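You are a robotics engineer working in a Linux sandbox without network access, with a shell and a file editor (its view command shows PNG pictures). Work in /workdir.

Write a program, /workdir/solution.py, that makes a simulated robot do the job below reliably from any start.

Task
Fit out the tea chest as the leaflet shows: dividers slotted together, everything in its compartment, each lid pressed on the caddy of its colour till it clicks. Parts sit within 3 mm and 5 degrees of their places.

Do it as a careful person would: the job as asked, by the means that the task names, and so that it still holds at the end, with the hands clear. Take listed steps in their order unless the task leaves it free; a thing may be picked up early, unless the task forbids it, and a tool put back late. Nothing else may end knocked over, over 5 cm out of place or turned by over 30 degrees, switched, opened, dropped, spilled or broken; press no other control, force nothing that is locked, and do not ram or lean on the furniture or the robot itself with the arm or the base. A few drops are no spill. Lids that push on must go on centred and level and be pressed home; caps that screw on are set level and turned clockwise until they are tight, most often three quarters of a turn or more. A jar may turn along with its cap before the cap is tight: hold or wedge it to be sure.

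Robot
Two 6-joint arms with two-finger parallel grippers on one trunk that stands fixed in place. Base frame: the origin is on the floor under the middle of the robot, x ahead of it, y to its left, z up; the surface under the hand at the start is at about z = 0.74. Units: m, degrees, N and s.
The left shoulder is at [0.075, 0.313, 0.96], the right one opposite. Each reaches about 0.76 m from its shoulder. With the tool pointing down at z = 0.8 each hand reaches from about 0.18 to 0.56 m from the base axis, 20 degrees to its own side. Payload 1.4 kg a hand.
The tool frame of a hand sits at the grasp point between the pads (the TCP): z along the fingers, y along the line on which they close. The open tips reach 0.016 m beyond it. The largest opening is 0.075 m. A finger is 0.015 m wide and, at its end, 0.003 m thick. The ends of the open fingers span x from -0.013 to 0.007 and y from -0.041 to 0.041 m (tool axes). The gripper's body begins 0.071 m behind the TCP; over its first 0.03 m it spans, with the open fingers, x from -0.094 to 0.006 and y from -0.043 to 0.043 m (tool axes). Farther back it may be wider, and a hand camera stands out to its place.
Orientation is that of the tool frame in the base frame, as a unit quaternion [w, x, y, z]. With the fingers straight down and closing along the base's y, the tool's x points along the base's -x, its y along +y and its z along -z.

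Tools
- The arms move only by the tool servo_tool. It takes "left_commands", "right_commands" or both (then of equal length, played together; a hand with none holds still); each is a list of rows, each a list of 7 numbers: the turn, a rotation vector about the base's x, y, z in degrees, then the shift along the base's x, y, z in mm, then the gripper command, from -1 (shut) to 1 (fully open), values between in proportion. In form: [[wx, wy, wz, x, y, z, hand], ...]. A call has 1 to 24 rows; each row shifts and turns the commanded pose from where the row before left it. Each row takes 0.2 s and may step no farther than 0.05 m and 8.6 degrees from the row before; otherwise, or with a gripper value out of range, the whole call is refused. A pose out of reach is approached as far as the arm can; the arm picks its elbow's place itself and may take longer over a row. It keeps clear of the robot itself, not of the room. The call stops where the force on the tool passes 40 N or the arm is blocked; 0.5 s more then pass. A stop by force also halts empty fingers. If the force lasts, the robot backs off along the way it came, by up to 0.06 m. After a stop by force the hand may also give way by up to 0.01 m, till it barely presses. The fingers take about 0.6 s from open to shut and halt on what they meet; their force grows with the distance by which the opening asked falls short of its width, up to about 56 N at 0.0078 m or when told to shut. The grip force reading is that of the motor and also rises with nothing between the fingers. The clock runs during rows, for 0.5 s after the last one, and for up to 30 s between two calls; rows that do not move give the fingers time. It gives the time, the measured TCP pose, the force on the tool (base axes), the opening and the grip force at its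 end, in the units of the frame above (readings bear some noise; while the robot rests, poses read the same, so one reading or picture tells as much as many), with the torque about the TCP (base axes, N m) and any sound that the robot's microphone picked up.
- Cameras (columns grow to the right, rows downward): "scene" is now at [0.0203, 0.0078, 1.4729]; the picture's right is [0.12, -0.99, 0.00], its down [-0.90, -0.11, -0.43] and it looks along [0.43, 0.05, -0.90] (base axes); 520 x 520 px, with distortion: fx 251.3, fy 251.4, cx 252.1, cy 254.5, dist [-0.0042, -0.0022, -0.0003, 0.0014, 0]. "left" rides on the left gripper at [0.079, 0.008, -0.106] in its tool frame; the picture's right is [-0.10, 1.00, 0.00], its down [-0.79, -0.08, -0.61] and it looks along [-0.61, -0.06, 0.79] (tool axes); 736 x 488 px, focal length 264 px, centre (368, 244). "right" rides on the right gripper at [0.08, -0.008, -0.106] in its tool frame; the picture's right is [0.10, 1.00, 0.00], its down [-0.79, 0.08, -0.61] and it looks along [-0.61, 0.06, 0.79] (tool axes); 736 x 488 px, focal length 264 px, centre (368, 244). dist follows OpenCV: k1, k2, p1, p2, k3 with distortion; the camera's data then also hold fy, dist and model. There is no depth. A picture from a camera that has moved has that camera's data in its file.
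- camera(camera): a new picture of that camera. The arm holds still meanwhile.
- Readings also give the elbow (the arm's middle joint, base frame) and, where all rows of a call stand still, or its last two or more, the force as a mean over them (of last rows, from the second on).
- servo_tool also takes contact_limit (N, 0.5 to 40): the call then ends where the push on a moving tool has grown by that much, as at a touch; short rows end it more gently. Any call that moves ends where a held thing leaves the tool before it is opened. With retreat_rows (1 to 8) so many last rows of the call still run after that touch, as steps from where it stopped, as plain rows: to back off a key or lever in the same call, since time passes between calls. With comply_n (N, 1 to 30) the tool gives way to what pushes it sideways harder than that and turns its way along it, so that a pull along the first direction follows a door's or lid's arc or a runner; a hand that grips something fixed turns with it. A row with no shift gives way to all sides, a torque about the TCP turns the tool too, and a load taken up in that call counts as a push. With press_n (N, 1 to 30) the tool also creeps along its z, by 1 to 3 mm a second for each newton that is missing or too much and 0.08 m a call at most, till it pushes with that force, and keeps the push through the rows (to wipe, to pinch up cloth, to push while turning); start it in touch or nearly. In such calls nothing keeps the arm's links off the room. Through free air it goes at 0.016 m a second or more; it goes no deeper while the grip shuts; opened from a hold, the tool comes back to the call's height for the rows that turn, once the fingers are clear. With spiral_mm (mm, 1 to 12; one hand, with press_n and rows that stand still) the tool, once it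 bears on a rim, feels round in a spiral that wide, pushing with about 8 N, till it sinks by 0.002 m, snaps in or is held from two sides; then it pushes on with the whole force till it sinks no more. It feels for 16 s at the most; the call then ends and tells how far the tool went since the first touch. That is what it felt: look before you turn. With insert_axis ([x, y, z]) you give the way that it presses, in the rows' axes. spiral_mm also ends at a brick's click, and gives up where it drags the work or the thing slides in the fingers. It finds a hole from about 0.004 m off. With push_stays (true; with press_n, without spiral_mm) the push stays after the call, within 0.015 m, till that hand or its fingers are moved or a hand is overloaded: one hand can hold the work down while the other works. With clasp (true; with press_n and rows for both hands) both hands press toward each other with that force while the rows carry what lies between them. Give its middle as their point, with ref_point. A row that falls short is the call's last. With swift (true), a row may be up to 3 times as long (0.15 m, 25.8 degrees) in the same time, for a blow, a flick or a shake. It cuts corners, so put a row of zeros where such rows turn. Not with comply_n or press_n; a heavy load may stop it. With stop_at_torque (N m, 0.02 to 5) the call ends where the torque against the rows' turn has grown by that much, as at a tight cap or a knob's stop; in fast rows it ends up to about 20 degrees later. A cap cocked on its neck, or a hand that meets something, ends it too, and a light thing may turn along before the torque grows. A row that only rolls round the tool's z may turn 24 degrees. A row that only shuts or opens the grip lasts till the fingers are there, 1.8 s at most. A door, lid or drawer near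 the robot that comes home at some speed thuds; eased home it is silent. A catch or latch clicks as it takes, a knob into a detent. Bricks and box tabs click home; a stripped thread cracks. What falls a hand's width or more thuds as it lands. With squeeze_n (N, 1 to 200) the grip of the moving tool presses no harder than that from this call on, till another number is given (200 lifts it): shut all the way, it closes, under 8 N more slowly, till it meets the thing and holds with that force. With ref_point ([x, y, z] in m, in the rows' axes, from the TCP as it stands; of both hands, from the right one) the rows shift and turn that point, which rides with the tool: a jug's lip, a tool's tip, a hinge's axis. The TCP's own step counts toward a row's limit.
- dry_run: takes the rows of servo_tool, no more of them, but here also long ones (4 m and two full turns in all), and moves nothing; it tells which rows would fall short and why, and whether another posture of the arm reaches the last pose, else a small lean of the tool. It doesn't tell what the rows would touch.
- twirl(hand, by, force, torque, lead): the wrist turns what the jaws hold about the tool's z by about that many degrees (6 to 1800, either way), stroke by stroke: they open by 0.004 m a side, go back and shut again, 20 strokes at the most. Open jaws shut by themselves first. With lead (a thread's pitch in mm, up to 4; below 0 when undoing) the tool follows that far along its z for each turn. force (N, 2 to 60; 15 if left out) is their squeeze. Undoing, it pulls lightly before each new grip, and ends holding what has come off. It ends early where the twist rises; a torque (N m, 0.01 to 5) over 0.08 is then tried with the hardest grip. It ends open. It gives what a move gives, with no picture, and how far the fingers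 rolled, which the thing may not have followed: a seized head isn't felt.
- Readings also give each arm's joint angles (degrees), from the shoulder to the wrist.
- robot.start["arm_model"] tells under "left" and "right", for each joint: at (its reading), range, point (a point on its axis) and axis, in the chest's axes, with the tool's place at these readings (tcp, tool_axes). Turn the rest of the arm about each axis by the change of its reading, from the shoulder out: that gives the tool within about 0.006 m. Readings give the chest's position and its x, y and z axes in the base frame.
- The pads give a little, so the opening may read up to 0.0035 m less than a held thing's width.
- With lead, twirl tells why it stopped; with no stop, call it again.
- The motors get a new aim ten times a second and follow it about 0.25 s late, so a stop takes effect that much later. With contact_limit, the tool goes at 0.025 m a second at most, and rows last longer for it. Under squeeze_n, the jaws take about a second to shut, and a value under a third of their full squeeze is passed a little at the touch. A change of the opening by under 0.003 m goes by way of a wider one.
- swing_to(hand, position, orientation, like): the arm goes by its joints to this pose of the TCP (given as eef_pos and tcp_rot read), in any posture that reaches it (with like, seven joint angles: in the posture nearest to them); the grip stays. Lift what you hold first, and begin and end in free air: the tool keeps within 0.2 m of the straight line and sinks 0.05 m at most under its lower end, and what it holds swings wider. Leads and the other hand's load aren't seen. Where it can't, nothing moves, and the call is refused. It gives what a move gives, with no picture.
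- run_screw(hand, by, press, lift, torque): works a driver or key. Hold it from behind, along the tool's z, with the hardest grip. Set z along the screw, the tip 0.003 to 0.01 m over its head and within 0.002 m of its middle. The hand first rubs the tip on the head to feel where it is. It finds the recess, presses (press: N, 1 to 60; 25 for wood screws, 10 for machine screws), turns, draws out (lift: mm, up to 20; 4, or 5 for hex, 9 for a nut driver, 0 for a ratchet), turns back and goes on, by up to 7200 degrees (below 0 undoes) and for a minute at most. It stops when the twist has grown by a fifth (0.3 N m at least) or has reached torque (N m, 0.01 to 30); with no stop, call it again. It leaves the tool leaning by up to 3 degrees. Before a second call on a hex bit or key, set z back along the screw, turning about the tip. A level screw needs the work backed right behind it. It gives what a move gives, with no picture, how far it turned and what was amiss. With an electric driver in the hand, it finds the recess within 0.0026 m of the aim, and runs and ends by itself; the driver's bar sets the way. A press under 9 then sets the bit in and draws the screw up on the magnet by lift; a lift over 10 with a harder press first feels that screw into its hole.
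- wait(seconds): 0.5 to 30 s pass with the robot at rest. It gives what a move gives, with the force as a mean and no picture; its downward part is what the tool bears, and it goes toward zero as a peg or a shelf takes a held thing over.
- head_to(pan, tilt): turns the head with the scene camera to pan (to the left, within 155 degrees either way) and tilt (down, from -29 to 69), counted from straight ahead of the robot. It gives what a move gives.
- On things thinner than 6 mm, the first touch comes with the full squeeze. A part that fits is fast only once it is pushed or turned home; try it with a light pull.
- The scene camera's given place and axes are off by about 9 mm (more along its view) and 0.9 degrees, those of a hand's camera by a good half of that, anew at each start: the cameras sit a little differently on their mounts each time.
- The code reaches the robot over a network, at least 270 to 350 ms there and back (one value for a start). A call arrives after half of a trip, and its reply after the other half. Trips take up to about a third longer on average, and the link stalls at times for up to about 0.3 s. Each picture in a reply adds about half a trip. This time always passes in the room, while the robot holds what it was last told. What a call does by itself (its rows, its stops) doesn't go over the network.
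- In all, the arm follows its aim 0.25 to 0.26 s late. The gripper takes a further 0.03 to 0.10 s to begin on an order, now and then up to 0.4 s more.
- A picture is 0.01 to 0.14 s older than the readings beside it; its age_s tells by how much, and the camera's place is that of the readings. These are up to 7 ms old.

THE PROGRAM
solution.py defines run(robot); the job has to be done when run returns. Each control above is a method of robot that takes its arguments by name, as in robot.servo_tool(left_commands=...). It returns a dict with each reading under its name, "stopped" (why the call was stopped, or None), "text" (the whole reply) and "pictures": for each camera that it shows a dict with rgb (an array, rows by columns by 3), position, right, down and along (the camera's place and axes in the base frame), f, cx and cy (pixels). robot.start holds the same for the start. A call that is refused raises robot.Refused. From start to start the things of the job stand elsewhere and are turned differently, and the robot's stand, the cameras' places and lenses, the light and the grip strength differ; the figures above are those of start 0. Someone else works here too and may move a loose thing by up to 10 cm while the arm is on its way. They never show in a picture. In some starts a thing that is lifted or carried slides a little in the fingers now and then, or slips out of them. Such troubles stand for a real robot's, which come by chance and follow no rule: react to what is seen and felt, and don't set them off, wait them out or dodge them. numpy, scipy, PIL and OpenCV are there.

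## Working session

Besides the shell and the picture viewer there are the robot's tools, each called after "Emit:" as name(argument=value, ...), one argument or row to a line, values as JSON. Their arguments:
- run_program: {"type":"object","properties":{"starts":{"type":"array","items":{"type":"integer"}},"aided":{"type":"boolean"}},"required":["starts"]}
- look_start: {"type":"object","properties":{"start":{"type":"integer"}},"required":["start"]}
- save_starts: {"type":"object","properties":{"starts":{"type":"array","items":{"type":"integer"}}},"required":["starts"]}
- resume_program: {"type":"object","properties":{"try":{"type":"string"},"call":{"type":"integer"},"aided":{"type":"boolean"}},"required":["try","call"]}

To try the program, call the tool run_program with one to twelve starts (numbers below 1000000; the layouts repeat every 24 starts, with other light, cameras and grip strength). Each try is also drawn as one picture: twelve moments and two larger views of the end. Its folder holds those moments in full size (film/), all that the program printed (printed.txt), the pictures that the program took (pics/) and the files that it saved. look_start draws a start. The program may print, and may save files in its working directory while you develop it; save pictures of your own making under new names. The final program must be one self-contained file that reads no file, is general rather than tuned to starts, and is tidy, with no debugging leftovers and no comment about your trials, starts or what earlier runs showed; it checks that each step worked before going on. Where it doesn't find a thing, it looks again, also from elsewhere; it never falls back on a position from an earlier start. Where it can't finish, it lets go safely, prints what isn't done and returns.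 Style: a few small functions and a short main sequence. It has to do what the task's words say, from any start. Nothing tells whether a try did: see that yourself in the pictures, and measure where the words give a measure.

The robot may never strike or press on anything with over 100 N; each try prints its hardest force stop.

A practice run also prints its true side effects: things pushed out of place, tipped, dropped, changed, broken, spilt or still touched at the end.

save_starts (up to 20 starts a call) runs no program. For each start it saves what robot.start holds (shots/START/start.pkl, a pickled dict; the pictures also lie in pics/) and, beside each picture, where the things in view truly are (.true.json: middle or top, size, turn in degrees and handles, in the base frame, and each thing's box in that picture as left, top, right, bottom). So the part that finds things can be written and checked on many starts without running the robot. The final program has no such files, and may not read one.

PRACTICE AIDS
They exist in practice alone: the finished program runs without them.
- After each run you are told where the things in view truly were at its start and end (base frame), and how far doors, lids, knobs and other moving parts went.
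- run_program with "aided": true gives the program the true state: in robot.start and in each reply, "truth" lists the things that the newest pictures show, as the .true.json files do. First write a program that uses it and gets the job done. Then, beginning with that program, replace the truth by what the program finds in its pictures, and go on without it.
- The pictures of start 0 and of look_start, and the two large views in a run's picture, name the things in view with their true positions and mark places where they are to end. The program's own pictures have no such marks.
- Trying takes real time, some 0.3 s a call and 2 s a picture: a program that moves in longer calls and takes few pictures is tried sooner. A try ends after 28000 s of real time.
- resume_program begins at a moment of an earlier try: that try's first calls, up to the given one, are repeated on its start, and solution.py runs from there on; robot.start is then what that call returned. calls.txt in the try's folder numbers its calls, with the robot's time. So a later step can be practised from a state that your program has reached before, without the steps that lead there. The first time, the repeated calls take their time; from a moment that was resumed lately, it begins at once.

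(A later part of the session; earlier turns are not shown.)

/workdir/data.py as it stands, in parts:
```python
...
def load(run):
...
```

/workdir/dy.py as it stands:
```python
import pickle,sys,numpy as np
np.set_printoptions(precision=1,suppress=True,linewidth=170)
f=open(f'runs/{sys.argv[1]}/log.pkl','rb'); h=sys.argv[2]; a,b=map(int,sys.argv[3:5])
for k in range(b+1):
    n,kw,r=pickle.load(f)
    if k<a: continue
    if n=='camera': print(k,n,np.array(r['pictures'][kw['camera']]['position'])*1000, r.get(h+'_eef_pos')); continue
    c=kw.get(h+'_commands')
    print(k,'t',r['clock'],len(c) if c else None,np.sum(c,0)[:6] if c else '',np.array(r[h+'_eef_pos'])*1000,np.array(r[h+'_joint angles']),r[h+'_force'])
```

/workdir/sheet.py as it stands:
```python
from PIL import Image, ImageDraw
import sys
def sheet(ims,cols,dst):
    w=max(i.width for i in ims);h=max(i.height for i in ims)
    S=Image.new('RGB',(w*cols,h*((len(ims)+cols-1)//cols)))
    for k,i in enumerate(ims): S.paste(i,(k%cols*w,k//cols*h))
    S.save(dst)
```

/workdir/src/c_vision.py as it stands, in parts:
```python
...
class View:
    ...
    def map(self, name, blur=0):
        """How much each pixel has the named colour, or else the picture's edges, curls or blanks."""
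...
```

```bash
cd /workdir; cat src/h_bench.py
```

```text
# ---------------------------------------------------------------- the bench

FLOOR, DEPTH, LID_SEAT = 8., 37.7, 50.
IN_PLANE = np.array([1, 0, 1, 0, 1, 0])
TEAS = ("green", "yellow", "red", "blue", "purple")
ROW = (112, 56, 0, -56, -112)
# The leaflet, in its order: what goes where in the chest.
LEAFLET = (
    [("long divider", "wood", shift(z=FLOOR) @ turn(Z, 90))]
    + [("short divider", "wood", shift(0, y, FLOOR)) for y in (-84, -28, 28, 84)]
    + [("caddy", tea, shift(28, y, FLOOR)) for tea, y in zip(TEAS, ROW)]
    + [("lid", tea, shift(28, y, FLOOR + LID_SEAT)) for tea, y in zip(TEAS, ROW)]
    + [("carton", "pink", shift(-28, 0, FLOOR))]
    + [("jar", colour, shift(-28, y, FLOOR))
       for colour, y in (("amber", -112), ("white", -56), ("white", 56), ("amber", 112))])


class Slot:
    """A place in the chest, and the part that has been put there."""

    def __init__(self, kind, colour, place):
        self.kind, self.colour, self.place, self.part = kind, colour, place, None
        self.tolerance, self.steps_left, self.blocked = 2., 26, False

    def __str__(self):
        return f"{self.colour} {self.kind} at y = {self.place[Y, 3]:.0f} mm"

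    def suits(self, part):
        return (part.kind, part.colour) == (self.kind, self.colour)

    def filled(self):
        return self.part is not None and self.part.stowed

    def miss(self, chest):
        """How far the part is off its place, in mm; a degree counts as 0.6 mm."""
        off = inv(chest.pose @ self.place) @ self.part.pose
        heading = 0 if self.part.round else abs((heading_of(off) + 45) % 90 - 45)
        return max(norm(place_of(off)), .6 * lean_of(off), .6 * heading)

    def done(self, chest):
        """Whether the part sits well enough. A caddy is centred when it gets its lid."""
        return self.filled() and self.miss(chest) < min(self.tolerance, 2.8) + 3 * (self.kind == "caddy")


class Bench:
    """The arms, and what is known of the table: the chest, the parts, and their slots."""

    def __init__(self, robot):
        self.arms = [Arm(robot, "left", 1), Arm(robot, "right", -1)]
        self.slots = [Slot(*entry) for entry in LEAFLET]
        self.parts = [Thing(kind, colour) for kind, colour, _ in LEAFLET]
        self.robot, self.chest, self.bounds, self.chest_lost = robot, None, None, False

    def get_to_know(self):
        """Calibrates the arms, and finds the chest, the table's edges and the parts."""
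        for arm in self.arms:
            arm.park()
        self.chest = find_chest(self.robot)
        views = survey(self.arms, self.chest, table_spots(self.chest), calibrate(self.arms, self.chest))
        self.bounds = table_bounds(views, self.chest)
        detect(views, [self.chest] + self.parts, self.parts, table_floor(self.bounds))
        LOG('bounds', self.bounds - place_of(self.chest.pose), 'missing', [str(part) for part in self.parts if part.pose is None])

    def clear_view(self):
        for arm in self.arms:
            arm.rise()
            if not arm.load:
                arm.set_grip(FULL_OPENING)
            arm.park()

    def search(self, thing):
        """Looks for a thing around where it was last seen, or else for all loose ones anew."""
        spots, floors = table_spots(self.chest), table_floor(self.bounds)
        wanted = [part for part in self.parts if part.pose is None]
        if thing.searches > 1 or thing.last_seen is not None and self.over_chest(thing.last_seen):
            floors = np.vstack([floors, chest_floors(self.chest)])
        if thing.last_seen is not None and thing.searches % 2 == 0:
            spots = spots[norm((spots - thing.last_seen)[:, :2]) < 140]
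            floors = floors[norm((floors - thing.last_seen)[:, :2]) < 220]
        else:
            wanted = [part for part in self.parts if not part.stowed]
        thing.searches += 1
        self.clear_view()
        views = survey(self.arms, self.chest, spots)
        for part in wanted:
            part.pose = None
        detect(views, [self.chest] + self.parts, wanted, floors)
        LOG('search', thing, None if thing.pose is None else untwist(thing.pose))
        if thing.pose is None:
            raise Setback(f"the {thing} is not to be seen")

    def search_chest(self):
        self.clear_view()
        self.set_chest(find_chest(self.robot).pose)
        self.chest_lost = False

    def other(self, arm):
        return self.arms[arm is self.arms[0]]

    def part(self, kind, colour):
        return next(part for part in self.parts if (part.kind, part.colour) == (kind, colour))

    def seat_for(self, part, *preferred):
        """The pose in the chest that the part is bound for."""
        slots = [*preferred, *sorted(self.slots, key=Slot.filled)]
        return self.chest.pose @ next(slot.place for slot in slots if slot.suits(part))

    def assign(self, slot, part):
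        for other in self.slots:
            if other.part is part:
                other.part = None
        slot.part = part

    def ready(self, slot):
        """Whether the earlier steps that the slot builds on are done."""
        return all(other.filled() for other in self.slots[:self.slots.index(slot)]
                   if "divider" in other.kind or slot.kind == "lid" and other.colour == slot.colour)

    def join(self, slot, arm):
        """Notes that the lid in the arm's fingers and its caddy are one thing from now on."""
        lid, caddy, lower = slot.part, self.part("caddy", slot.colour), shift(z=-LID_SEAT)
        closed = Thing("closed caddy", slot.colour, lid.pose @ lower)
        arm.load, arm.grasp, arm.goes_left = (closed, arm.load[1] @ lower), arm.tool, 2
        slot.kind, slot.place, slot.part = closed.kind, slot.place @ lower, closed
        self.parts = [part for part in self.parts if part not in (lid, caddy)] + [closed]
        self.slots = [other for other in self.slots if other.part is not caddy]

    def loose_parts(self, *but):
        return [part for part in self.parts if part.pose is not None and not part.stowed and part not in but]

    def solids(self, *but):
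        return solids_of([self.chest] + self.parts, but)

    def screens(self, view, *but):
        """All that may hide something from a hand's camera, the other hand included."""
        other = self.other(view.arm)
        return self.solids(*but) + hand_solids(other.tool, other.opening)

    def over_chest(self, point):
        return (abs(apply(inv(self.chest.pose), point))[:2] < self.chest.size[:2] / 2).all()

    def gap_at(self, pose):
        """By how much the fingers may open wider than a thing at the pose."""
        return RELEASE_GAP if self.over_chest(place_of(pose)) else PICK_GAP

    def set_chest(self, pose):
        for part in self.parts:
            if part.stowed:
                part.pose = pose @ inv(self.chest.pose) @ part.pose
        self.chest.pose = pose

    def dividers(self):
        return [part for part in self.parts if part.stowed and "divider" in part.kind]

    def chest_edges(self, eye):
        """The edges of the chest, and the far top edges of the dividers in it."""
        edges = self.chest.edges(eye)
        for part in self.dividers():
            seat = inv(self.chest.pose) @ part.pose
            away = -np.sign(apply(inv(seat), eye)[Y])
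            ends = apply(seat, np.array([(x * part.size[X], 2 * away, part.size[Z]) for x in (-.47, .47)]))
            edges += line(*ends, seat[:3, Y] * away, part.colour)
        return edges

    def chest_in(self, view):
        """The chest's pose as the picture shows it."""
        start = shift(*self.chest.pose[:2, 3], TABLE) @ turn(Z, heading_of(self.chest.pose))
        screens = self.screens(view, self.chest, *self.dividers())
        for slack in (4, 12, 30):
            fit = Fit(view, self.chest_edges, start, start, (slack, slack, 2.5, .6, .6, slack / 4), screens)
            LOG('  chest', view.arm.name, fit.offset, 'q', fit.quality, 'shown', fit.shown)
            SHOW(view, fit, 'chest')
            if fit.quality > .6:
                return fit.pose
        self.chest_lost = True
        raise Setback("the chest is not where it was")

    def look_at_chest(self, arm):
        view = arm.look()
        self.set_chest(self.chest_in(view))
        return view

    def standing(self, view, part):
        """Fits a part that stands on the chest's floor."""
        seat = inv(self.chest.pose) @ part.pose
        start = self.chest.pose @ shift(*seat[:2, 3], FLOOR) @ turn(Z, heading_of(seat))
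        fit = Fit(view, part.edges, start, start, (2.5, 2.5, .3, .1, .1, 3), self.screens(view, part))
        LOG('  standing', part, untwist(inv(self.chest.pose) @ fit.pose), 'q', fit.support, fit.tint, 'shown', fit.shown)
        SHOW(view, fit, str(part))
        return fit

    def check(self, view, part):
        """Takes from a picture where a part stands in the chest. Tells whether it shows."""
        fit = self.standing(view, part)
        if fit.found():
            part.pose = fit.pose
        TRUTH('stowed', self, part)
        return fit.found()

    def measure_standing(self, arm):
        """Takes from a picture how the load sits in the fingers while it stands in the chest."""
        thing = arm.load[0]
        self.check(self.look_at_chest(arm), thing)
        arm.load = thing, inv(arm.tool) @ thing.pose

    def review(self):
        """Looks from several sides at where the parts stand in the chest."""
        sightings = {part: [] for part in self.parts if part.stowed and part not in self.dividers()}
        self.clear_view()
        for view in survey(self.arms, self.chest, self.chest.corners()):
            self.set_chest(self.chest_in(view))
            for part, seen in sightings.items():
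                fit = self.standing(view, part)
                if fit.found():
                    seen.append((untwist(inv(part.pose) @ fit.pose), (fit.shown * fit.support) ** 2))
        for part, seen in sightings.items():
            if seen:
                offsets, weights = zip(*seen)
                part.pose = part.pose @ twist(np.average(offsets, 0, weights))
                TRUTH('review', self, part)
            else:
                part.lose("is not in its compartment")

    def sight(self, arm, thing, slack, height):
        """Takes a thing's pose from a new picture."""
        view = self.look_at_chest(arm) if self.over_chest(place_of(thing.pose)) else arm.look()
        if thing.stowed:
            self.check(view, thing)
            return
        fit = refit(view, thing, thing.pose, slack, self.screens(view, thing), height)
        LOG('  sight', thing, step_between(thing.pose, fit.pose), 'q', fit.support, fit.tint, 'shown', fit.shown)
        SHOW(view, fit, str(thing))
        if not fit.found():
            raise thing.lose("is not where it was")
        thing.pose = fit.pose

    def measure(self, arm, watcher=None):
        """Takes from pictures where the chest is, and how the arm's load sits in its fingers.

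        A watcher's side view adds how the load has slid and turned between the pads.
        """
        view, thing = self.look_at_chest(arm), arm.load[0]
        start, pinch = arm.tool @ twist(untwist(arm.load[1]) * IN_PLANE), arm.tool @ shift(z=PINCH)
        if watcher:
            side = watcher.look()
            side.pose = self.chest.pose @ inv(self.chest_in(side)) @ side.pose
        for spread in ((3, .7, 3, .6, 4, .6), (8, 1, 8, 1, 12, 1)):
            fit = Fit(view.uncovered(), thing.edges, start, pinch, spread,
                      self.screens(view, thing) + hand_solids(arm.tool, arm.opening))
            LOG('  load', thing, fit.offset, 'q', fit.support, fit.tint, 'shown', fit.shown)
            SHOW(view, fit, 'load')
            if watcher:
                fit = Fit(side, thing.edges, fit.pose if fit.found() else start, pinch,
                          spread * IN_PLANE + .01, self.screens(side, thing))
                LOG('  side', thing, fit.offset, 'q', fit.support, fit.tint, 'shown', fit.shown)
                SHOW(side, fit, 'load')
            if fit.found():
                thing.pose, arm.load = fit.pose, (thing, inv(arm.tool) @ fit.pose)
                TRUTH('held', self, thing)
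                return view
        raise Setback(f"the {thing} is not to be seen in the fingers")
```

```bash
cd /workdir; python3 dy.py 033_start130 right 441 455 | cut -c1-230; grep -n -i "yellow lid" runs/033_start130/out.txt | head -8 | cut -c1-220; grep -n "^\[44[2-9]\|^\[45[01]" runs/033_start130/out.txt | cut -c1-200; cat sh.py | head -30
```

```text
441 t 710.4 13 [  20.5  -34.5   53.3   99.5   42.9 -177.6] [ 312.6 -351.   846.6] [-31.2  -2.5   0.  145.1  26.   44.8 -81.8] [0.1, 0.4, 0.8]
442 camera [ 238.9 -460.2  863.1] None
443 t 716.5 24 [ -30.7    5.1 -110.6    1.2    7.    28. ] [ 312.3 -342.8  871.8] [  7.1 -12.5   0.  146.2  24.8 128.5  60.8] [1.9, 0.3, 0.0]
444 t 719.0 8 [ -1.2  -4.3  -4.5   2.9  -0.5 -89.1] [ 316.1 -343.5  785.7] [  8.8   8.2   0.  157.   -6.9 132.5  67.9] [-1.0, -0.4, 3.4]
445 camera [ 252.8 -228.4  799. ] None
446 t 720.5 1 [ 2.4 -0.4  0.3 -1.6 -1.6  2.9] [ 314.2 -344.8  786.8] [  7.3   6.4   0.  158.   -7.6 130.2  66.3] [3.3, -0.3, -4.9]
447 t 722.3 5 [  1.1   0.3   0.2  -2.   -0.1 -33.1] [ 312.2 -345.5  756.6] [  6.2  16.1   0.  159.6 -19.  128.7  65.9] [-1.7, 1.7, 7.3]
448 t 723.4 1 [ 0.  -0.6  0.3  1.7  1.3 -0.1] [ 312.  -345.1  756.5] [  6.4  16.1   0.  160.1 -20.2 128.8  65.2] [-2.5, 2.0, 6.8]
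449 t 724.4 1 [ 0.2 -0.5 -0.2  1.9  1.  -0.1] [ 312.1 -344.8  756.5] [  6.6  16.3   0.  160.1 -20.4 129.   65.4] [-1.6, 1.3, 10.3]
450 t 725.4 1 [ 0.3 -0.3 -0.3  1.7  0.1 -0. ] [ 312.1 -345.   756.4] [  6.6  16.3   0.  160.  -20.3 129.1  65.4] [-6.3, 2.5, 11.5]
451 t 726.5 2 [-0. -0.  0.  0.  0.  0.] [ 309.7 -346.5  755.8] [  6.7  16.6   0.  160.1 -19.8 129.6  65.4] [-0.2, 0.5, 0.5]
452 t 729.6 11 [-0.1  0.   0.2  0.6 -0.5 93.3] [ 309.7 -345.8  846.2] [  6.7 -10.4   0.  152.6  14.6 129.4  65.4] [0.1, -0.4, -1.1]
453 t 735.5 24 [ 23.9  -4.8 111.6   1.5  -2.5  -5.2] [ 313.5 -349.2  844.2] [-30.5  -4.7   0.  148.5  19.8  45.5 -75.2] [-0.6, 0.2, 2.0]
454 t 736.5 1 [ 0. -0. -0.  0.  0.  0.] [ 313.5 -348.9  844.3] [-30.4  -4.7   0.  148.5  19.8  45.5 -75.2] [-0.1, -0.6, 1.9]
455 camera [ 232.8 -453.   859.8] None
87:[56 p25 t118] examine yellow lid False [ 336.34 -346.58  753.6 ] 0.83 [ 323.39 -350.94  748.54    1.82  -10.91  -12.56]
682:[439 p149 t701] PLAN [('yellow lid', 'left', 26.6), ('yellow lid', 'right', 13.0)]
685:[442 p150 t710]   sight yellow lid [ 5.43  1.5   0.57 -4.92  0.68  7.47] q 0.71 0.67 shown 1.00
686:[442 p150 t710] take yellow lid right 13.26 tilt 47.60 40.00 at [ 330.35 -349.36  741.26   -2.42  -10.61   -4.64]
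688:[445 p151 t719]   sight yellow lid [-2.57  0.49  3.15  2.65 -0.71  0.72] q 0.88 0.48 shown 1.00
697:[452 p151 t729] PLAN [('yellow lid', 'left', 25.8), ('yellow lid', 'right', 13.2)]
700:[455 p152 t736]   sight yellow lid [-18.14   7.2   -1.62   0.21  11.24  -0.98] q 0.09 0.00 shown 1.00
701:[455 p152 t736] SETBACK the yellow lid is not where it was
685:[442 p150 t710]   sight yellow lid [ 5.43  1.5   0.57 -4.92  0.68  7.47] q 0.71 0.67 shown 1.00
686:[442 p150 t710] take yellow lid right 13.26 tilt 47.60 40.00 at [ 330.35 -349.36  741.26   -2.42  -10.61   -4.64]
687:[444 p150 t719]   move right 31 miss [-1.52  0.16  0.52 -0.3  -0.24 -0.08] F [-1.0, -0.4, 3.4]
688:[445 p151 t719]   sight yellow lid [-2.57  0.49  3.15  2.65 -0.71  0.72] q 0.88 0.48 shown 1.00
689:[446 p151 t720]     nudge [-0.4  -0.07 -1.52 -1.2   0.36 -0.13]
690:[447 p151 t722]   move right 4 miss [-1.95 -0.91  0.29 -0.03  0.73 -0.2 ] F [-1.7, 1.7, 7.3]
691:[448 p151 t723]     nudge [-2.31 -1.28  0.24 -0.31  0.57  0.26]
692:[449 p151 t724]     nudge [-2.24 -0.98  0.25 -0.44  0.36  0.22]
693:[450 p151 t725]     nudge [-2.23 -1.18  0.14 -0.52  0.42  0.18]
694:[451 p151 t726] TEXT stopped in row 1 (right hand): the force on the tool passed its limit at 40 N (the readings are from after the stop); the commanded pose is now the measured one
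695:[451 p151 t726] SETBACK the right arm fell short: stopped in row 1 (right hand): the force on the tool passed its limit at 40 N (the readings are from after the stop); the commanded pose is now th
import sys
from sheet import *
# sh.py run cols scale n n n  (f-pictures; n may be n:x0,y0,x1,y1)
run,cols,sc=sys.argv[1],int(sys.argv[2]),float(sys.argv[3]); ims=[]
import glob,os
for a in sys.argv[4:]:
    if '/' in a: run,a=a.split('/')
    n,_,box=a.partition(':'); f=f'runs/{run}/f{int(n):03d}.jpg'
    if not os.path.exists(f): f=[x for x in sorted(glob.glob(f'runs/{run}/pics/*.png'),key=lambda x:int(x.split('/')[-1].split('_')[0])) if '/000_' not in x][int(n)-1]
    im=Image.open(f).convert('RGB')
    if box: im=im.crop(tuple(map(int,box.split(','))))
    ims.append(im.resize((int(im.width*sc),int(im.height*sc)),Image.BICUBIC))
sheet(ims,cols,'v/a.png')
```

```bash
cd /workdir; cat src/d_arm.py
```

```text
# ---------------------------------------------------------------- arms

TABLE, MAT = 740., 8.
CRUISE = TABLE + 92
# By how many degrees each joint trails its command through friction, and gives under 1 N m.
FRICTION = np.array([.24, .38, .3, .3, .24, .19])
SOFTNESS = np.array([1., 1, 1, 4.2, 4.2, 4.2])
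# By how many degrees the base joint trails its motor, whose angle is what is read.
PLAY = .09
# What may be amiss with an arm: joint offsets, the seat of its hand, the seat of its base.
ERROR_SPREAD = np.array([.8, 1, 1, 4, 3, 4, 1, 1, .7, .3, .3, .2, 10, 2.5, 4, .25, .8, .01])
# How far ahead of its seat a thing is aimed at first, for the way it settles as the fingers open.
ALLOWANCES = {"caddy": (-1., 0.), "closed caddy": (1.1, 0.), "carton": (.3, 0.), "jar": (.2, 0.)}
PARKED = np.array([-25., -22, 112, 78, 90, -25])
# With its elbow bent by less than this, an arm may rock for a while after a move.
STRETCHED = 50.
MOST_ROWS = 24


def camera_pose(picture):
    pose = shift(*np.multiply(picture["position"], 1000))
    axes = np.transpose([picture[axis] for axis in ("right", "down", "along")])
    pose[:3, :3] = Rotation.from_matrix(axes).as_matrix()
    return pose


def tool_reading(reply, name):
    w, x, y, z = reply[f"{name}_tcp_rot"]
    pose = shift(*np.multiply(reply[f"{name}_eef_pos"], 1000))
    pose[:3, :3] = Rotation.from_quat([x, y, z, w]).as_matrix()
    return pose


def white_of(rgb):
    pixels = rgb[::4, ::4].reshape(-1, 3).astype(float)
    brightness = pixels.sum(1)
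    return np.median(pixels[brightness >= np.percentile(brightness, 85)], 0)


def sway(*pictures):
    """By how many pixels the scene beyond the fingers has shifted between two pictures."""
    return norm(np.array(cv2.phaseCorrelate(*(picture["rgb"][:200].mean(2) for picture in pictures))[0]))


class Arm:
    """One arm. Its methods take and give true poses; joint angles are as they are read."""

    def __init__(self, robot, name, side):
        self.robot, self.name, self.side = robot, name, side
        self.error = np.zeros(len(ERROR_SPREAD))
        self.grip, self.load, self.white, self.clicked = 1., None, None, False
        self.grasp, self.goes_left, self.allowances = None, 0, dict(ALLOWANCES)
        self.joints, self.tried = inverse(side, tool_reading(robot.start, name))[0], []
        self.take_reading(robot.start)
        self.aim, self.command, self.drift = self.joints, self.joints, np.zeros(6)
        self.given_mount = inv(forward(side, self.joints)) @ camera_pose(robot.start["pictures"][name])
        self.mount = self.given_mount

    def take_reading(self, reply):
        self.opening = reply[f"{self.name}_grip_width"] * 1000
        self.reply = reply
        self.follow(tool_reading(reply, self.name))

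    def follow(self, reading):
        """Takes the joint angles, and the place of the load, from a tool pose as it is read."""
        joints = inverse(self.side, reading)[0]
        self.lag = np.clip(joints[0] - self.joints[0], -PLAY, PLAY)
        self.joints = joints - [self.lag, 0, 0, 0, 0, 0]
        if self.load:
            self.load[0].pose = self.tool @ self.load[1]

    @staticmethod
    def joint_errors(joints, error):
        """By how much the joints truly differ from their readings: offsets, and sag."""
        out = np.sin(np.radians(np.cumsum(joints[..., 1:4], -1) - [0, ELBOW_BEND, 0]))
        return error[:6] + out @ [[0, .57, 0, 0, 0, 0], [0, .3, .15, 0, 0, 0], [0, 0, .1, .7, 0, 0]]

    def base_error(self, error):
        return shift(*shoulder(self.side)) @ twist(error[12:]) @ shift(*-shoulder(self.side))

    def tool_at(self, joints, error=None):
        error = self.error if error is None else error
        true = joints + self.joint_errors(joints, error)
        return self.base_error(error) @ forward(self.side, true) @ twist(error[6:12])

    @property
    def tool(self):
        return self.tool_at(self.joints)

    def joints_for(self, tool):
        """The joint readings for the pose(s), and the margin left to the arm's limits."""
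        tool = inv(self.base_error(self.error)) @ tool @ inv(twist(self.error[6:12]))
        true, slack = inverse(self.side, tool)
        joints = true - self.joint_errors(true - self.joint_errors(true, self.error), self.error)
        room = np.minimum(joints - LOWEST, HIGHEST - joints).min(-1) - 3
        return joints, np.minimum(np.minimum(room, slack - 2), joints[..., 2] - ELBOW_BEND - 6)

    def inward(self, pose):
        """The level direction from the pose to the shoulder."""
        return unit((shoulder(self.side) - place_of(pose)) * [1, 1, 0])

    def drawn_in(self, tool, margin=0):
        """The pose, drawn toward the shoulder as far as it takes to reach it with the margin."""
        poses = shift(*np.outer(self.inward(tool), np.arange(0, 150, 2))) @ tool
        margins = self.joints_for(poses)[1]
        return poses[np.argmax(margins > (margin if margins.max() > margin else 0))]

    def staleness(self, tools):
        """How much each of the poses is like one that has been tried for the same part."""
        return sum(np.exp(-norm(step_between(tools, tried) / [40, 40, 40, 25, 25, 25]) ** 2) for tried in self.tried)

    def points(self):
        """Points on the hand and on what it holds, in the tool frame."""
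        points = hand_points(self.opening)
        if self.load:
            thing, hold = self.load
            points = np.vstack([points, thing.corners(hold)])
        return points

    def bottom(self, tool):
        return apply(tool, self.points())[..., Z].min(-1)

    def send(self, path):
        """Commands a list of joint angles, and makes sure of the load."""
        path = [self.command, *path]
        path = [self.command] + [row for a, b in zip(path, path[1:]) for row in self.swing(a, b, 48, 8.4)]
        poses = forward(self.side, np.array(path))
        rows = [[*map(float, step[3:]), *map(float, step[:3]), self.grip]
                for step in step_between(poses[:-1], poses[1:])]
        for first in range(0, len(rows), MOST_ROWS):
            try:
                reply = self.robot.servo_tool(**{f"{self.name}_commands": rows[first:first + MOST_ROWS]})
            except self.robot.Refused as refusal:
                self.rebase()
                raise Setback(f"a move of the {self.name} arm was refused: {refusal}")
            self.take_reading(reply)
            self.command = path[min(first + MOST_ROWS, len(rows))]
            self.clicked |= "snap" in reply["text"] or "click" in reply["text"]
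            trouble = reply["stopped"] or "out of reach" in reply["text"] and "out of reach"
            if trouble:
                self.rebase()
            if self.load and self.opening < .7 * self.load[0].size[Y] - 1.5:
                thing, self.load = self.load[0], None
                raise thing.lose("has slipped out")
            if trouble:
                raise Setback(f"the {self.name} arm fell short: {trouble}")

    def rebase(self):
        """Lets the place where the arm has come to rest count as its aim."""
        self.aim, self.command = self.joints, self.joints + self.drift

    def push(self, path):
        """Leads the joints along a path, each commanded ahead by what friction holds back."""
        commands = []
        for joints in path:
            self.drift = np.clip(self.drift + 8 * (joints - self.aim), -FRICTION, FRICTION)
            self.aim = joints
            commands.append(joints + self.drift)
        self.send(commands + commands[-1:])

    def move(self, path):
        """Follows a path through free air."""
        self.push(path)
        if norm(place_of(self.tool) - place_of(self.tool_at(self.aim))) > 12:
            self.push([self.aim])
        miss = step_between(self.tool, self.tool_at(self.aim))
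        LOG('  move', self.name, len(path), 'miss', -miss, 'F', self.reply[f'{self.name}_force'])
        self.rebase()
        if norm(miss[:3]) > 28:
            raise Setback(f"the {self.name} arm did not get where it was sent")

    def swing(self, start, end, pace=36., turning=7.):
        """Rows that lead by the joints from start to end."""
        for count in itertools.count(1):
            path = np.linspace(start, end, count + 1)
            poses = forward(self.side, path)
            steps = step_between(poses[:-1], poses[1:])
            if norm(steps[:, :3]).max() <= pace and norm(steps[:, 3:]).max() <= turning:
                return list(path[1:])

    def line(self, start, goal, pace):
        """Rows that lead straight from the joint angles at start to the goal pose."""
        pose = self.tool_at(start)
        step = step_between(pose, goal)
        count = int(max(norm(step[:3]) / pace, norm(step[3:]) / min(6, pace / 2))) + 1
        path = [start]
        for k in range(1, count + 1):
            path += self.swing(path[-1], self.joints_for(self.drawn_in(stepped(pose, step * k / count)))[0])
        return path[1:]

    def raised(self, tool, height):
        return self.drawn_in(shift(z=max(0, height - self.bottom(tool))) @ tool, 6)

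    def lookout(self, tool, height=CRUISE):
        """A pose over the given one in which the arm is not at full stretch."""
        tool = self.raised(tool, height)
        return shift(*self.inward(tool) * 12 * ramp(self.joints_for(tool)[0][2], 42, 26)) @ tool

    def route(self, goal):
        """Rows that lead up, over all that stands on the table, and down to the goal.

        The arm strays more on a long swing, which therefore goes higher.
        """
        lowest = CRUISE + 18 * ramp(norm((place_of(goal) - place_of(self.tool))[:2]), 40, 280)
        for height in lowest + np.arange(0, 120, 10):
            up, over = self.raised(self.tool_at(self.aim), height), self.lookout(goal, height)
            across = self.swing(self.joints_for(up)[0], self.joints_for(over)[0])
            if self.bottom(self.tool_at(np.array(across))).min() > lowest - 4:
                break
        rise = self.line(self.aim, up, 25)
        rise += rise[-1:] * (len(rise) > 1)
        descent = self.line(across[-1], goal, 20)
        return rise + across + across[-1:] * (len(descent) > 1) + descent

    def travel(self, goal):
        self.move(self.route(goal))

    def slide(self, goal, pace=12.):
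        self.move(self.line(self.aim, goal, pace))

    def rise(self):
        """Draws the hand straight up, clear of all that stands on the table."""
        if self.bottom(self.tool) < CRUISE - 10:
            self.move(self.line(self.aim, self.raised(self.tool, CRUISE), 10))

    def settle(self, goal, within=.7, tries=6):
        """Nudges the load, or else the fingertips, to the goal; the height may be less exact."""
        points = self.load[0].corners(self.load[1]) if self.load else np.array([[0, 0, 16.]])
        lead = self.joints.copy()
        for _ in range(tries):
            miss = apply(goal, points) - apply(self.tool, points)
            if (np.maximum(norm(miss[:, :2]), abs(miss[:, Z]) - 1.3) < within + norm(points) / 200).all():
                break
            aim = self.drawn_in(shift(z=-np.clip(miss[:, Z].mean(), -.7, .7)) @ goal)
            nudge = .8 * (self.joints_for(aim)[0] - self.joints)
            lead += nudge
            nudge[0] += .8 * (np.clip(5 * nudge[0], -PLAY, PLAY) - self.lag)
            self.send([self.command + nudge])
            held_up = norm(jacobian(self.side, self.joints)[:3] @ (lead - self.joints)) > 14
            if held_up:
                self.send([self.command + self.joints - lead])
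            self.drift = np.clip(self.command - self.joints, -FRICTION, FRICTION)
            self.rebase()
            LOG('    nudge', step_between(goal, self.tool))
            if held_up:
                raise Setback(f"something holds the {self.name} hand up")

    def lean(self, goal, pace):
        """Aims at a goal that something may be in the way of."""
        self.push(self.line(self.aim, goal, pace))
        LOG('  lean', self.name, 'miss', step_between(goal, self.tool), 'F', self.reply[f'{self.name}_force'], self.reply[f'{self.name}_wrist_torque'])

    def press(self, force):
        """Pushes straight down with the force, till the next move."""
        give = SOFTNESS * np.degrees(jacobian(self.side, self.joints)[Z]) * -force / 1000
        self.send([*np.linspace(self.command, self.aim + self.drift + give, 7)[[1, 2, 3, 4, 5, 6, 6, 6]]])
        LOG('  press', force, 'miss', step_between(self.tool_at(self.aim), self.tool), 'F', self.reply[f'{self.name}_force'], self.clicked)

    def park(self):
        if abs(self.joints - PARKED).max() > 3:
            self.travel(self.tool_at(PARKED))

    def holding(self, pose):
        """The tool pose at which the load has the given pose."""
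        return pose @ inv(self.load[1])

        """The opening that the fingers take with the next move."""
        self.grip = float(np.clip(2 * opening / FULL_OPENING - 1, -1, 1))

    def grip_now(self, opening):
        self.set_grip(opening)
        self.push([self.aim])

    def picture(self):
        """A picture from the hand's camera, taken when the arm does not rock."""
        pictures = []
        while len(pictures) < (6 if self.joints[2] < STRETCHED else 1):
            pictures.append(self.robot.camera(camera=self.name)["pictures"][self.name])
            if len(pictures) > 1 and sway(*pictures[-2:]) < 1.5:
                break
        if len(pictures) > 2: LOG('ROCK', self.name, self.joints, [round(sway(a, b), 1) for a, b in zip(pictures, pictures[1:])])
        return pictures[-1]

    def look(self):
        picture = self.picture()
        self.follow(camera_pose(picture) @ inv(self.given_mount))
        if self.white is None:
            self.white = white_of(picture["rgb"])
        view = View(picture, self.tool @ self.mount, self.white)
        view.cover(self.tool, self.opening)
        view.arm, view.joints = self, self.joints
        return view
```

```bash
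cd /workdir; python3 sh.py 033_start130 2 1 25 150 151 152; ls runs/033_start130 | grep -v "^f[0-9]"; grep -n -i "lid" runs/033_start130/*.txt | grep -v "^runs/033_start130/out.txt" | head -5 | cut -c1-200
```

```text
calls.txt
film
film.png
log.pkl
out.txt
pics
printed.txt
solution.py
runs/033_start130/printed.txt:2:Setback: the yellow lid is not where it was.
runs/033_start130/printed.txt:3:Setback: the yellow lid is not to be seen.
runs/033_start130/printed.txt:4:Setback: the yellow lid is not to be seen.
runs/033_start130/printed.txt:5:Setback: the yellow lid is not to be seen.
runs/033_start130/printed.txt:6:Setback: the yellow lid is not to be seen.
```

View /workdir/v/a.png

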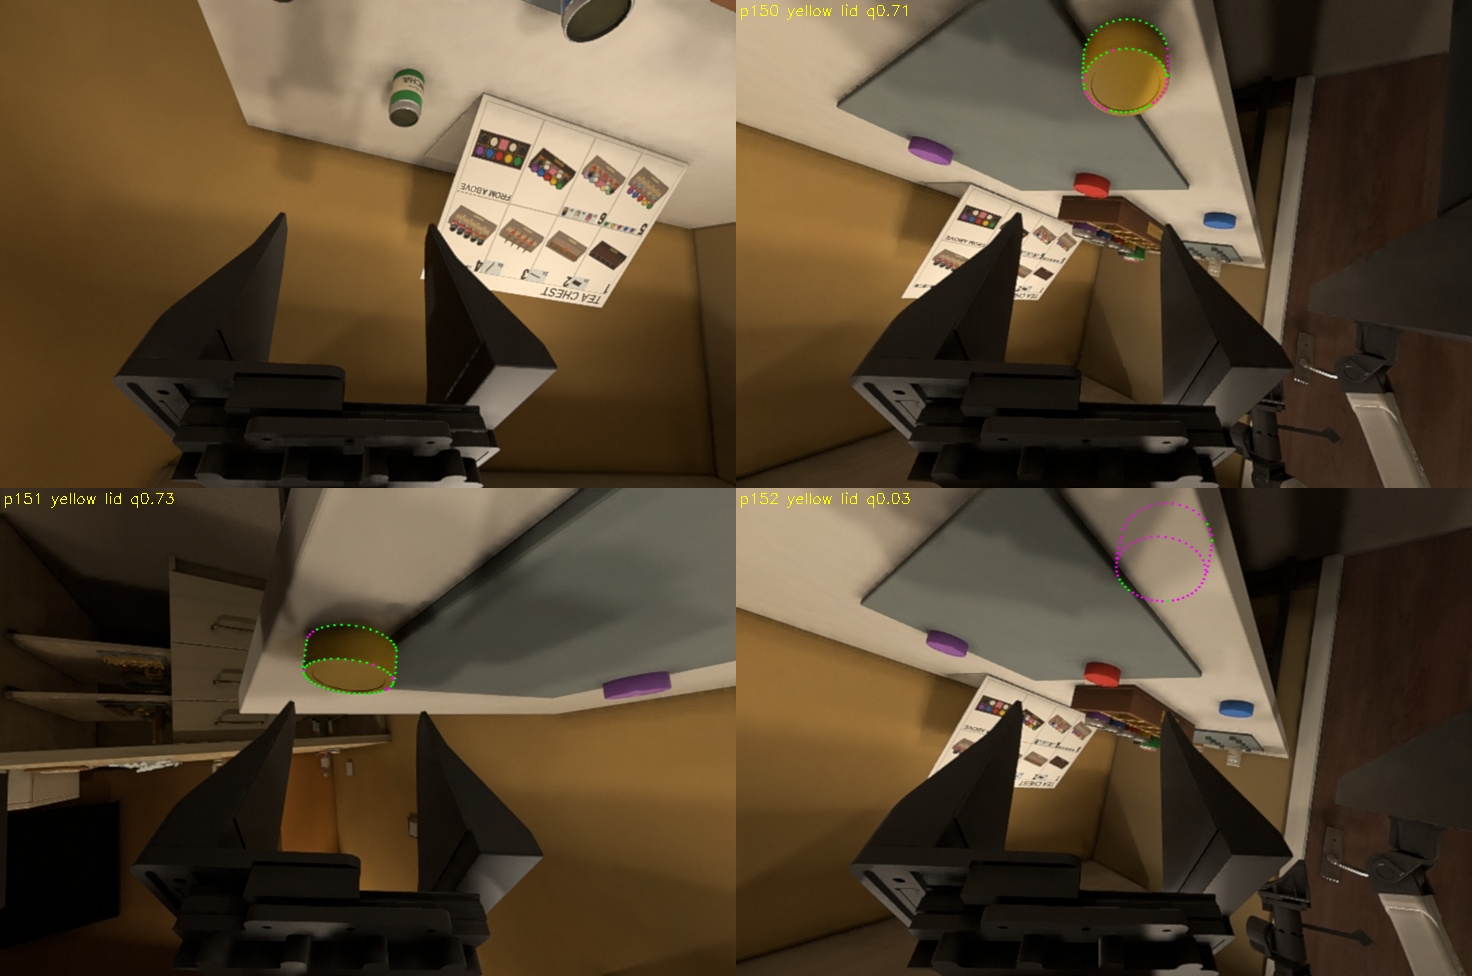

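```bash
cd /workdir; cat > op.py <<'E'
import pickle,sys,numpy as np
f=open(f'runs/{sys.argv[1]}/log.pkl','rb'); h=sys.argv[2]; a,b=map(int,sys.argv[3:5])
for k in range(b+1):
    n,kw,r=pickle.load(f)
    if k<a or n=='camera': continue
    c=kw.get(h+'_commands')
    print(k,r['clock'],c and round(c[-1][6],2),r[h+'_grip_width'],r[h+'_grasp_force'],r[h+'_eef_pos'],r[h+'_force'],r[h+'_wrist_torque'],r[h+'_tcp_rot'])
E
python3 op.py 033_start130 right 444 454; cat src/z_main.py; cat src/g_plan.py
```

```text
444 719.0 0.76 0.0659 0.0 [0.3161, -0.3435, 0.7857] [-1.0, -0.4, 3.4] [0.0, 0.08, 0.03] [0.36, 0.511, 0.762, -0.17]
446 720.5 0.76 0.0659 0.1 [0.3142, -0.3448, 0.7868] [3.3, -0.3, -4.9] [0.03, -0.05, 0.01] [0.353, 0.514, 0.766, -0.156]
447 722.3 0.76 0.0659 0.1 [0.3122, -0.3455, 0.7566] [-1.7, 1.7, 7.3] [0.04, 0.14, -0.14] [0.345, 0.518, 0.768, -0.15]
448 723.4 0.76 0.0659 0.1 [0.312, -0.3451, 0.7565] [-2.5, 2.0, 6.8] [-0.06, 0.18, -0.11] [0.348, 0.513, 0.77, -0.149]
449 724.4 0.76 0.0659 0.2 [0.3121, -0.3448, 0.7565] [-1.6, 1.3, 10.3] [-0.02, 0.32, -0.1] [0.35, 0.513, 0.769, -0.149]
450 725.4 0.76 0.0659 0.4 [0.3121, -0.345, 0.7564] [-6.3, 2.5, 11.5] [-0.04, 0.28, -0.23] [0.35, 0.513, 0.769, -0.15]
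451 726.5 -1.0 0.0549 0.1 [0.3097, -0.3465, 0.7558] [-0.2, 0.5, 0.5] [-0.02, 0.08, 0.05] [0.349, 0.511, 0.77, -0.157]
452 729.6 -1.0 0.0476 54.7 [0.3097, -0.3458, 0.8462] [0.1, -0.4, -1.1] [-0.01, -0.01, 0.03] [0.347, 0.511, 0.771, -0.156]
453 735.5 1.0 0.075 0.1 [0.3135, -0.3492, 0.8442] [-0.6, 0.2, 2.0] [0.02, 0.13, -0.01] [0.378, -0.399, 0.827, 0.121]
454 736.5 1.0 0.075 0.1 [0.3135, -0.3489, 0.8443] [-0.1, -0.6, 1.9] [0.01, 0.03, -0.01] [0.378, -0.399, 0.827, 0.121]


# ---------------------------------------------------------------- the job

def easiest(bench, goals):
    """The cost, the arm and the plan that bring one of the things to its goal most easily."""
    plans = [Plan(bench, thing, goal) for thing, goal in goals.items()]
    options = [(plan.taking(arm)[0], arm, plan) for plan in plans for arm in bench.arms]
    LOG('PLAN', [(str(plan.thing), arm.name, round(float(cost), 1)) for cost, arm, plan in options])
    return min(options, key=lambda option: option[0], default=(np.inf, None, None))


def helpers(bench, thing, cost):
    """Things to move first if one is hard to get at, with their goals: rakes for a far lid, then neighbours."""
    loose = bench.loose_parts(thing)
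    arm = min(bench.arms, key=lambda arm: norm(shoulder(arm.side) - place_of(thing.pose)))
    if thing.kind == "lid" and cost > RISKY_COST and norm((shoulder(arm.side) - place_of(thing.pose))[:2]) > FAR_OFF:
        yield {part: rake_start(bench, arm, part, thing) for part in loose if part.kind in ("jar", "caddy")}
    gaps = {part: distances(place_of(part.middle()), thing.solids()) for part in loose if "divider" not in part.kind}
    for part in sorted(gaps, key=gaps.get):
        if np.isinf(cost) and gaps[part] < 140:
            yield {part: bench.seat_for(part)}


def choose(bench, slot):
    """The arm and the plan for the slot's part, or for a helper if that is hard to get at."""
    parts = [slot.part] if slot.filled() else [part for part in bench.parts if slot.suits(part) and not part.stowed]
    for part in parts:
        if part.pose is None and part.searches < (5 if all(twin.pose is None for twin in parts) else 2):
            bench.search(part)
    parts = [part for part in parts if part.pose is not None]
    direct = easiest(bench, {part: bench.seat_for(part, slot) for part in parts})
    detours = helpers(bench, parts[0], direct[0]) if parts and not slot.filled() else []
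    for cost, arm, plan in itertools.chain((easiest(bench, goals) for goals in detours), [direct]):
        if np.isfinite(cost):
            return arm, plan
    slot.blocked = not parts or parts[0].searches > 1 or slot.filled()
    if not slot.blocked:
        parts[0].pose = None
    raise Setback(f"no {slot.colour} {slot.kind} is within reach")


def stow(bench, arm, slot, pose):
    """Brings the arm's load from above into its slot."""
    placing = Placing(bench, arm, slot, pose)
    view = placing.approach()
    if "divider" in slot.kind:
        return placing.slot_in()
    placing.press_on(view) if slot.kind == "lid" else placing.lower_in()
    placing.set_down()


def amend(bench, arm, slot):
    """Centres a part that stands in its compartment, and that the arm has gripped there."""
    placing = Placing(bench, arm, slot, arm.load[0].pose)
    slot.tolerance += .1
    bench.measure_standing(arm)
    placing.set_down()


def advance(bench, slot):
    """Brings the slot's part one step on: nearer, to a stop on the table, into the chest, or to rights."""
    for arm in bench.arms:
        arm.rise()
    if bench.chest_lost:
        bench.search_chest()
    arm, amending = next((arm for arm in bench.arms if arm.load), None), slot.filled()
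    arm, plan = (arm, Plan(bench, arm.load[0], bench.seat_for(arm.load[0], slot))) if arm else choose(bench, slot)
    bench.other(arm).park()
    if not arm.load:
        take(bench, arm, plan)
    if amending:
        return amend(bench, arm, slot)
    raking = not bench.over_chest(place_of(plan.poses[0]))
    pose, final = plan.destination(arm, arm.goes_left > 0 and (raking or slot.suits(plan.thing)))
    LOG('destination', final, untwist(pose), 'tilt', 180 - lean_of(arm.holding(pose)), 'margin', arm.joints_for(arm.holding(pose))[1])
    arm.goes_left -= 1
    if not final:
        put_down(bench, arm, pose)
    elif raking:
        rake_in(arm, pose, bench.part("lid", slot.colour))
    else:
        stow(bench, arm, slot, pose)


def attempt(step, *arguments):
    """Takes a step, and tells whether it went through."""
    try:
        step(*arguments)
    except Setback as setback:
        LOG('SETBACK', setback)
        print(f"Setback: {setback}.")
        return False
    return True


def fill(bench, slot):
    """Works on a slot till its part sits well, or it is time to give up. Tells whether it does."""
    slot.blocked = False
    for arm in bench.arms:
        arm.tried = []
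    for _ in range(min(10, slot.steps_left)):
        slot.steps_left -= 1
        attempt(advance, bench, slot)
        if slot.done(bench.chest) or slot.blocked or not bench.ready(slot):
            break
    LOG('DONE' if slot.done(bench.chest) else 'FAILED', slot, 26 - slot.steps_left, slot.filled() and slot.miss(bench.chest))
    return slot.done(bench.chest)


def withdraw(bench):
    """Puts down what a hand still holds, and takes the hands away."""
    for arm in sorted(bench.arms, key=lambda arm: arm.load is not None):
        if arm.load:
            pose, _ = Plan(bench, arm.load[0], bench.seat_for(arm.load[0])).destination(arm, False)
            put_down(bench, arm, pose)
        arm.rise()
        arm.park()


def persist(step, *arguments):
    return any(attempt(step, *arguments) for _ in range(3))


def fill_all(bench):
    """Fills the slots in the leaflet's order. One that fails has its turn again after the next success."""
    failed = []
    while waiting := [slot for slot in bench.slots
                      if slot not in failed and bench.ready(slot) and not slot.done(bench.chest)]:
        failed = [] if fill(bench, waiting[0]) else failed + waiting[:1]
        if failed and not persist(withdraw, bench):
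            return


def fit_out(bench):
    """Fills the slots, looks the whole over, and mends what is amiss."""
    for _ in range(5):
        fill_all(bench)
        if any(arm.load for arm in bench.arms):
            return
        persist(bench.review)
        for slot in bench.slots:
            slot.tolerance = max(slot.tolerance, 2.3)
        if all(slot.done(bench.chest) or slot.blocked or not (slot.steps_left and bench.ready(slot))
               for slot in bench.slots):
            return


def run(robot):
    bench = Bench(robot)
    if persist(bench.get_to_know):
        fit_out(bench)
    persist(withdraw, bench)
    for slot in bench.slots:
        if not slot.done(bench.chest):
            print(f"Not done: the {slot}.")


# ---------------------------------------------------------------- planning grips

# How far beyond the TCP the middle of a thing is held, and what speaks against holding it farther out.
PINCH, SHALLOW_PINCHES = 8., {13: 5, 19: 11, 22: 16}
# For each kind: the height of the fingertips over its foot, and the places along it to grip.
GRIPS = {"long divider": (22, (0, -56, -112)), "short divider": (22, (-29,)), "carton": (42, (0,)),
         "caddy": (41, (0,)), "closed caddy": (51, (0,)), "jar": (43, (0,)), "lid": (2.5, (0,))}
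PICK_GAP, RELEASE_GAP, RAKE_GAP = 18., 7., 7.
RELEASE_HEIGHT = 3.
RELAY_COST, RISKY_COST = 8., 36.
BODY_FRONT, ARM_GAP, FAR_OFF = 170., 180., 670.


def ways_to_hold(thing):
    """Tool poses in the thing's frame, and what speaks against each.

    A thing is held by its top, and by the very fingertips if it is far off.
    One that has toppled is held by its sides, or by its ends if there is no room beside it.
    """
    def by_top(tilts, pinch, height, along=0):
        attitudes = pointing(0, tilts) @ shift(z=-pinch)
        tips = apply(attitudes, finger_sections(0)[0, 0])[..., Z].min(1)
        return shift(x=along, z=height - tips) @ attitudes

    height, places = GRIPS[thing.kind]
    tilts = np.arange(-40, 71, 5)
    # Tilted backward, the hand's camera looks straight down on the load, which hides how it leans.
    blindness = 6 * ramp(tilts, -5, -20) * ("divider" not in thing.kind)
    groups = [(by_top(tilts, PINCH, height, along), rank + blindness) for rank, along in enumerate(places)]
    if "divider" not in thing.kind:
        tilts, farthest = (np.arange(48, 57), 19) if thing.kind == "lid" else (np.arange(58, 75, 2), 22)
        groups += [(by_top(tilts, pinch, thing.size[Z] - 8), cost)
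                   for pinch, cost in SHALLOW_PINCHES.items() if pinch <= farthest]
    if "divider" not in thing.kind and thing.toppled:
        groups += [(shift(z=thing.size[Z] * .58) @ pointing(0, np.arange(-175, 180, 10)) @ shift(z=-PINCH - 3), 0)]
    if thing.tall and thing.toppled:
        across = shift(z=thing.size[Z] / 2) @ turn(X, np.array([90, -90])) @ shift(z=thing.size[Y] / 2 + 2)
        groups += [(across @ pointing(0, tilt), 2) for tilt in ([0] if thing.round else [0, 20, 40])]
    return (np.concatenate([ways for ways, _ in groups]),
            np.concatenate([np.broadcast_to(costs, len(ways)) for ways, costs in groups]))


def pinched_axis(pose, tools):
    """Along which of its axes the fingers would close on a thing at the pose."""
    return np.where(abs(tools[..., :3, Y] @ pose[:3, Z]) > .7, Z, Y)


def spun(thing, pose):
    """The poses in which the thing looks the same; of a round one, the first has a level y."""
    if not thing.round:
        return pose @ turn(Z, np.arange(0, 360, 90 if thing.size[X] == thing.size[Y] else 180))
    level = np.degrees(np.arctan2(pose[Z, Y], pose[Z, X]))
    return pose @ turn(Z, level + np.arange(0, 360, 10))


def tool_costs(bench, arm, thing, pose, tools, leeway=0):
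    """How awkward each tool pose is for holding the thing at the pose.

    The cost is endless where the arm does not reach or the hand would touch something.
    """
    hands = np.array([hand_points(width + bench.gap_at(pose)) for width in thing.size])
    clearance = 5 * ramp(hands[Y, :, Z], -15, -70) - leeway
    low, high = (BODY_FRONT, bench.bounds[0, Y] - 150, min(thing.bottom(pose), TABLE + 10)), bench.bounds[1]
    costs = np.full(tools.shape[:-2], np.inf)
    joints, margins = arm.joints_for(tools)
    usable = (margins > -leeway) & (apply(tools, hands[Y, ::5])[..., Z].min(-1) > low[Z] - leeway)
    usable[usable] = arm_gap(arm.side, joints[usable], PARKED) > ARM_GAP - 5 * leeway
    if usable.any():
        points = apply(tools[usable], hands[pinched_axis(pose, tools[usable])])
        near = [solid for solid in bench.solids(thing) if distances(place_of(pose), [solid]) < 260]
        x, y, z = np.moveaxis(points, -1, 0)
        room = np.minimum.reduce([high[X] - x, x - low[X], high[Y] - y, y - low[Y], 3 * (z - low[Z])])
        room[z < CRUISE] = np.minimum(room[z < CRUISE], distances(points[z < CRUISE], near))
        room = (room - clearance).min(-1)
        margins = np.minimum(margins[usable], arm.joints_for(shift(z=45) @ tools[usable])[1]).clip(-2)
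        costs[usable] = (np.where(room > 0, 8 * np.exp(-room / 2.5), np.inf) + 8 * np.exp(-margins / 5)
                         + ((180 - lean_of(tools[usable])) / 40) ** 2 + abs(joints[usable][:, 5]) / 300
                         + 1.5 * arm.staleness(tools[usable]))
    return costs


def grip_costs(bench, arm, thing, pose, ways):
    """For each way to hold the thing at the pose: the best tool pose, and its cost."""
    tools = spun(thing, pose) @ ways[:, None]
    costs = tool_costs(bench, arm, thing, pose, tools)
    return tools[np.arange(len(ways)), costs.argmin(1)], costs.min(1)


def stops_for(bench, thing):
    """Poses in which the thing may be put down: on the strip in front of the chest, or in its rack."""
    if "divider" in thing.kind:
        return [] if thing.taken_at is None else [thing.taken_at]
    spots = apply(bench.chest.pose, np.transpose(grid((-135, -175), (0, -65, 65, -130, 130), [20])))
    spots = spots[(distances(spots, bench.solids(thing)) > 45) & (spots[:, X] > bench.bounds[0, X] + 40)]
    places = [(spot, rest) for spot in spots for rest in rests(thing, False)]
    if thing.toppled:
        places += [(spot, rest) for spot in spots[:3] for rest in rests(thing, True)[:12]]
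    return [shift(*spot[:2], TABLE + height) @ attitude @ shift(z=-thing.size[Z] / 2)
            for spot, (attitude, height) in places]


def hazard(bench, thing, pose):
    """What speaks against a stop: the table's edge, and loose things near by, above all toppled ones."""
    place = place_of(thing.middle(pose))
    crowding = [(8 if part.toppled else 1.5) * ramp(distances(place, part.solids()), 110, 45)
                for part in bench.loose_parts(thing)]
    return 2.5 * ramp(place[X] - bench.bounds[0, X], 100, 50) + max(crowding, default=0)


def rake_start(bench, arm, rake, lid):
    """Where a rake is to begin: beside the lid, and as far beyond it as the arm reaches."""
    x, y, _ = place_of(lid.pose) - shoulder(arm.side)
    angles = np.outer((45, 55, 62, 68, 73), (-1, 1)).ravel()
    starts = (shift(*lid.pose[:2, 3], lid.bottom(lid.pose) + 7)
              @ turn(Z, np.degrees(np.arctan2(y, x)) + angles) @ shift(x=RAKE_GAP + (lid.size[X] + rake.size[X]) / 2))
    ways, penalties = ways_to_hold(rake)
    costs = [min(grip_costs(bench, arm, rake, start, ways)[1] + penalties) for start in starts]
    return starts[np.argmin(costs + .6 * abs(angles))]


class Plan:
    """How a thing best gets to its goal: at once, or by way of stops on the table."""

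    def __init__(self, bench, thing, goal):
        self.bench, self.thing = bench, thing
        self.ways, self.penalties = ways_to_hold(thing)
        self.poses = [goal] + stops_for(bench, thing)
        costs = np.array([[self.putting(arm, k, self.ways)[1] + self.penalties for arm in bench.arms]
                          for k in range(len(self.poses))])
        relay_costs = RELAY_COST + np.array([hazard(bench, thing, pose) for pose in self.poses[1:]])
        self.remaining = np.array([0] + [np.inf] * (len(costs) - 1))
        for _ in range(4):
            self.onward = (costs + self.remaining[:, None, None]).min(0)
            self.remaining[1:] = relay_costs + (costs[1:] + self.onward).min((1, 2))

    def putting(self, arm, k, ways, height=0):
        tools, costs = grip_costs(self.bench, arm, self.thing, shift(z=height) @ self.poses[k], ways)
        if self.bench.over_chest(place_of(self.poses[k])):
            costs = 2 * costs + np.interp(180 - lean_of(tools), (30, 45, 55), (0, 7.5, 40), right=np.inf)
        return shift(z=-height) @ tools, costs

    def taking(self, arm):
        """What it costs to begin with this arm, the way to hold the thing, and the tool pose."""
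        tools, costs = grip_costs(self.bench, arm, self.thing, self.thing.pose, self.ways)
        costs += self.penalties + self.onward[self.bench.arms.index(arm)]
        return costs.min(), self.ways[costs.argmin()], tools[costs.argmin()]

    def destination(self, arm, goal_allowed):
        """Where the arm had best put the thing as it now holds it, and whether that is the goal.

        If the hold suits no place, the hand goes back to where it took the thing.
        """
        hold, height = arm.load[1], RELEASE_HEIGHT * self.thing.tall
        tools, costs = map(np.concatenate, zip(*(self.putting(arm, k, inv(hold)[None], height)
                                                 for k in range(len(self.poses)))))
        costs += np.minimum(self.remaining, 99)
        costs[0] += 0 if goal_allowed else np.inf
        if np.isinf(costs.min()):
            return arm.grasp @ hold, False
        arm.tried.append(tools[costs.argmin()])
        return arm.tried[-1] @ hold, costs.argmin() == 0
```

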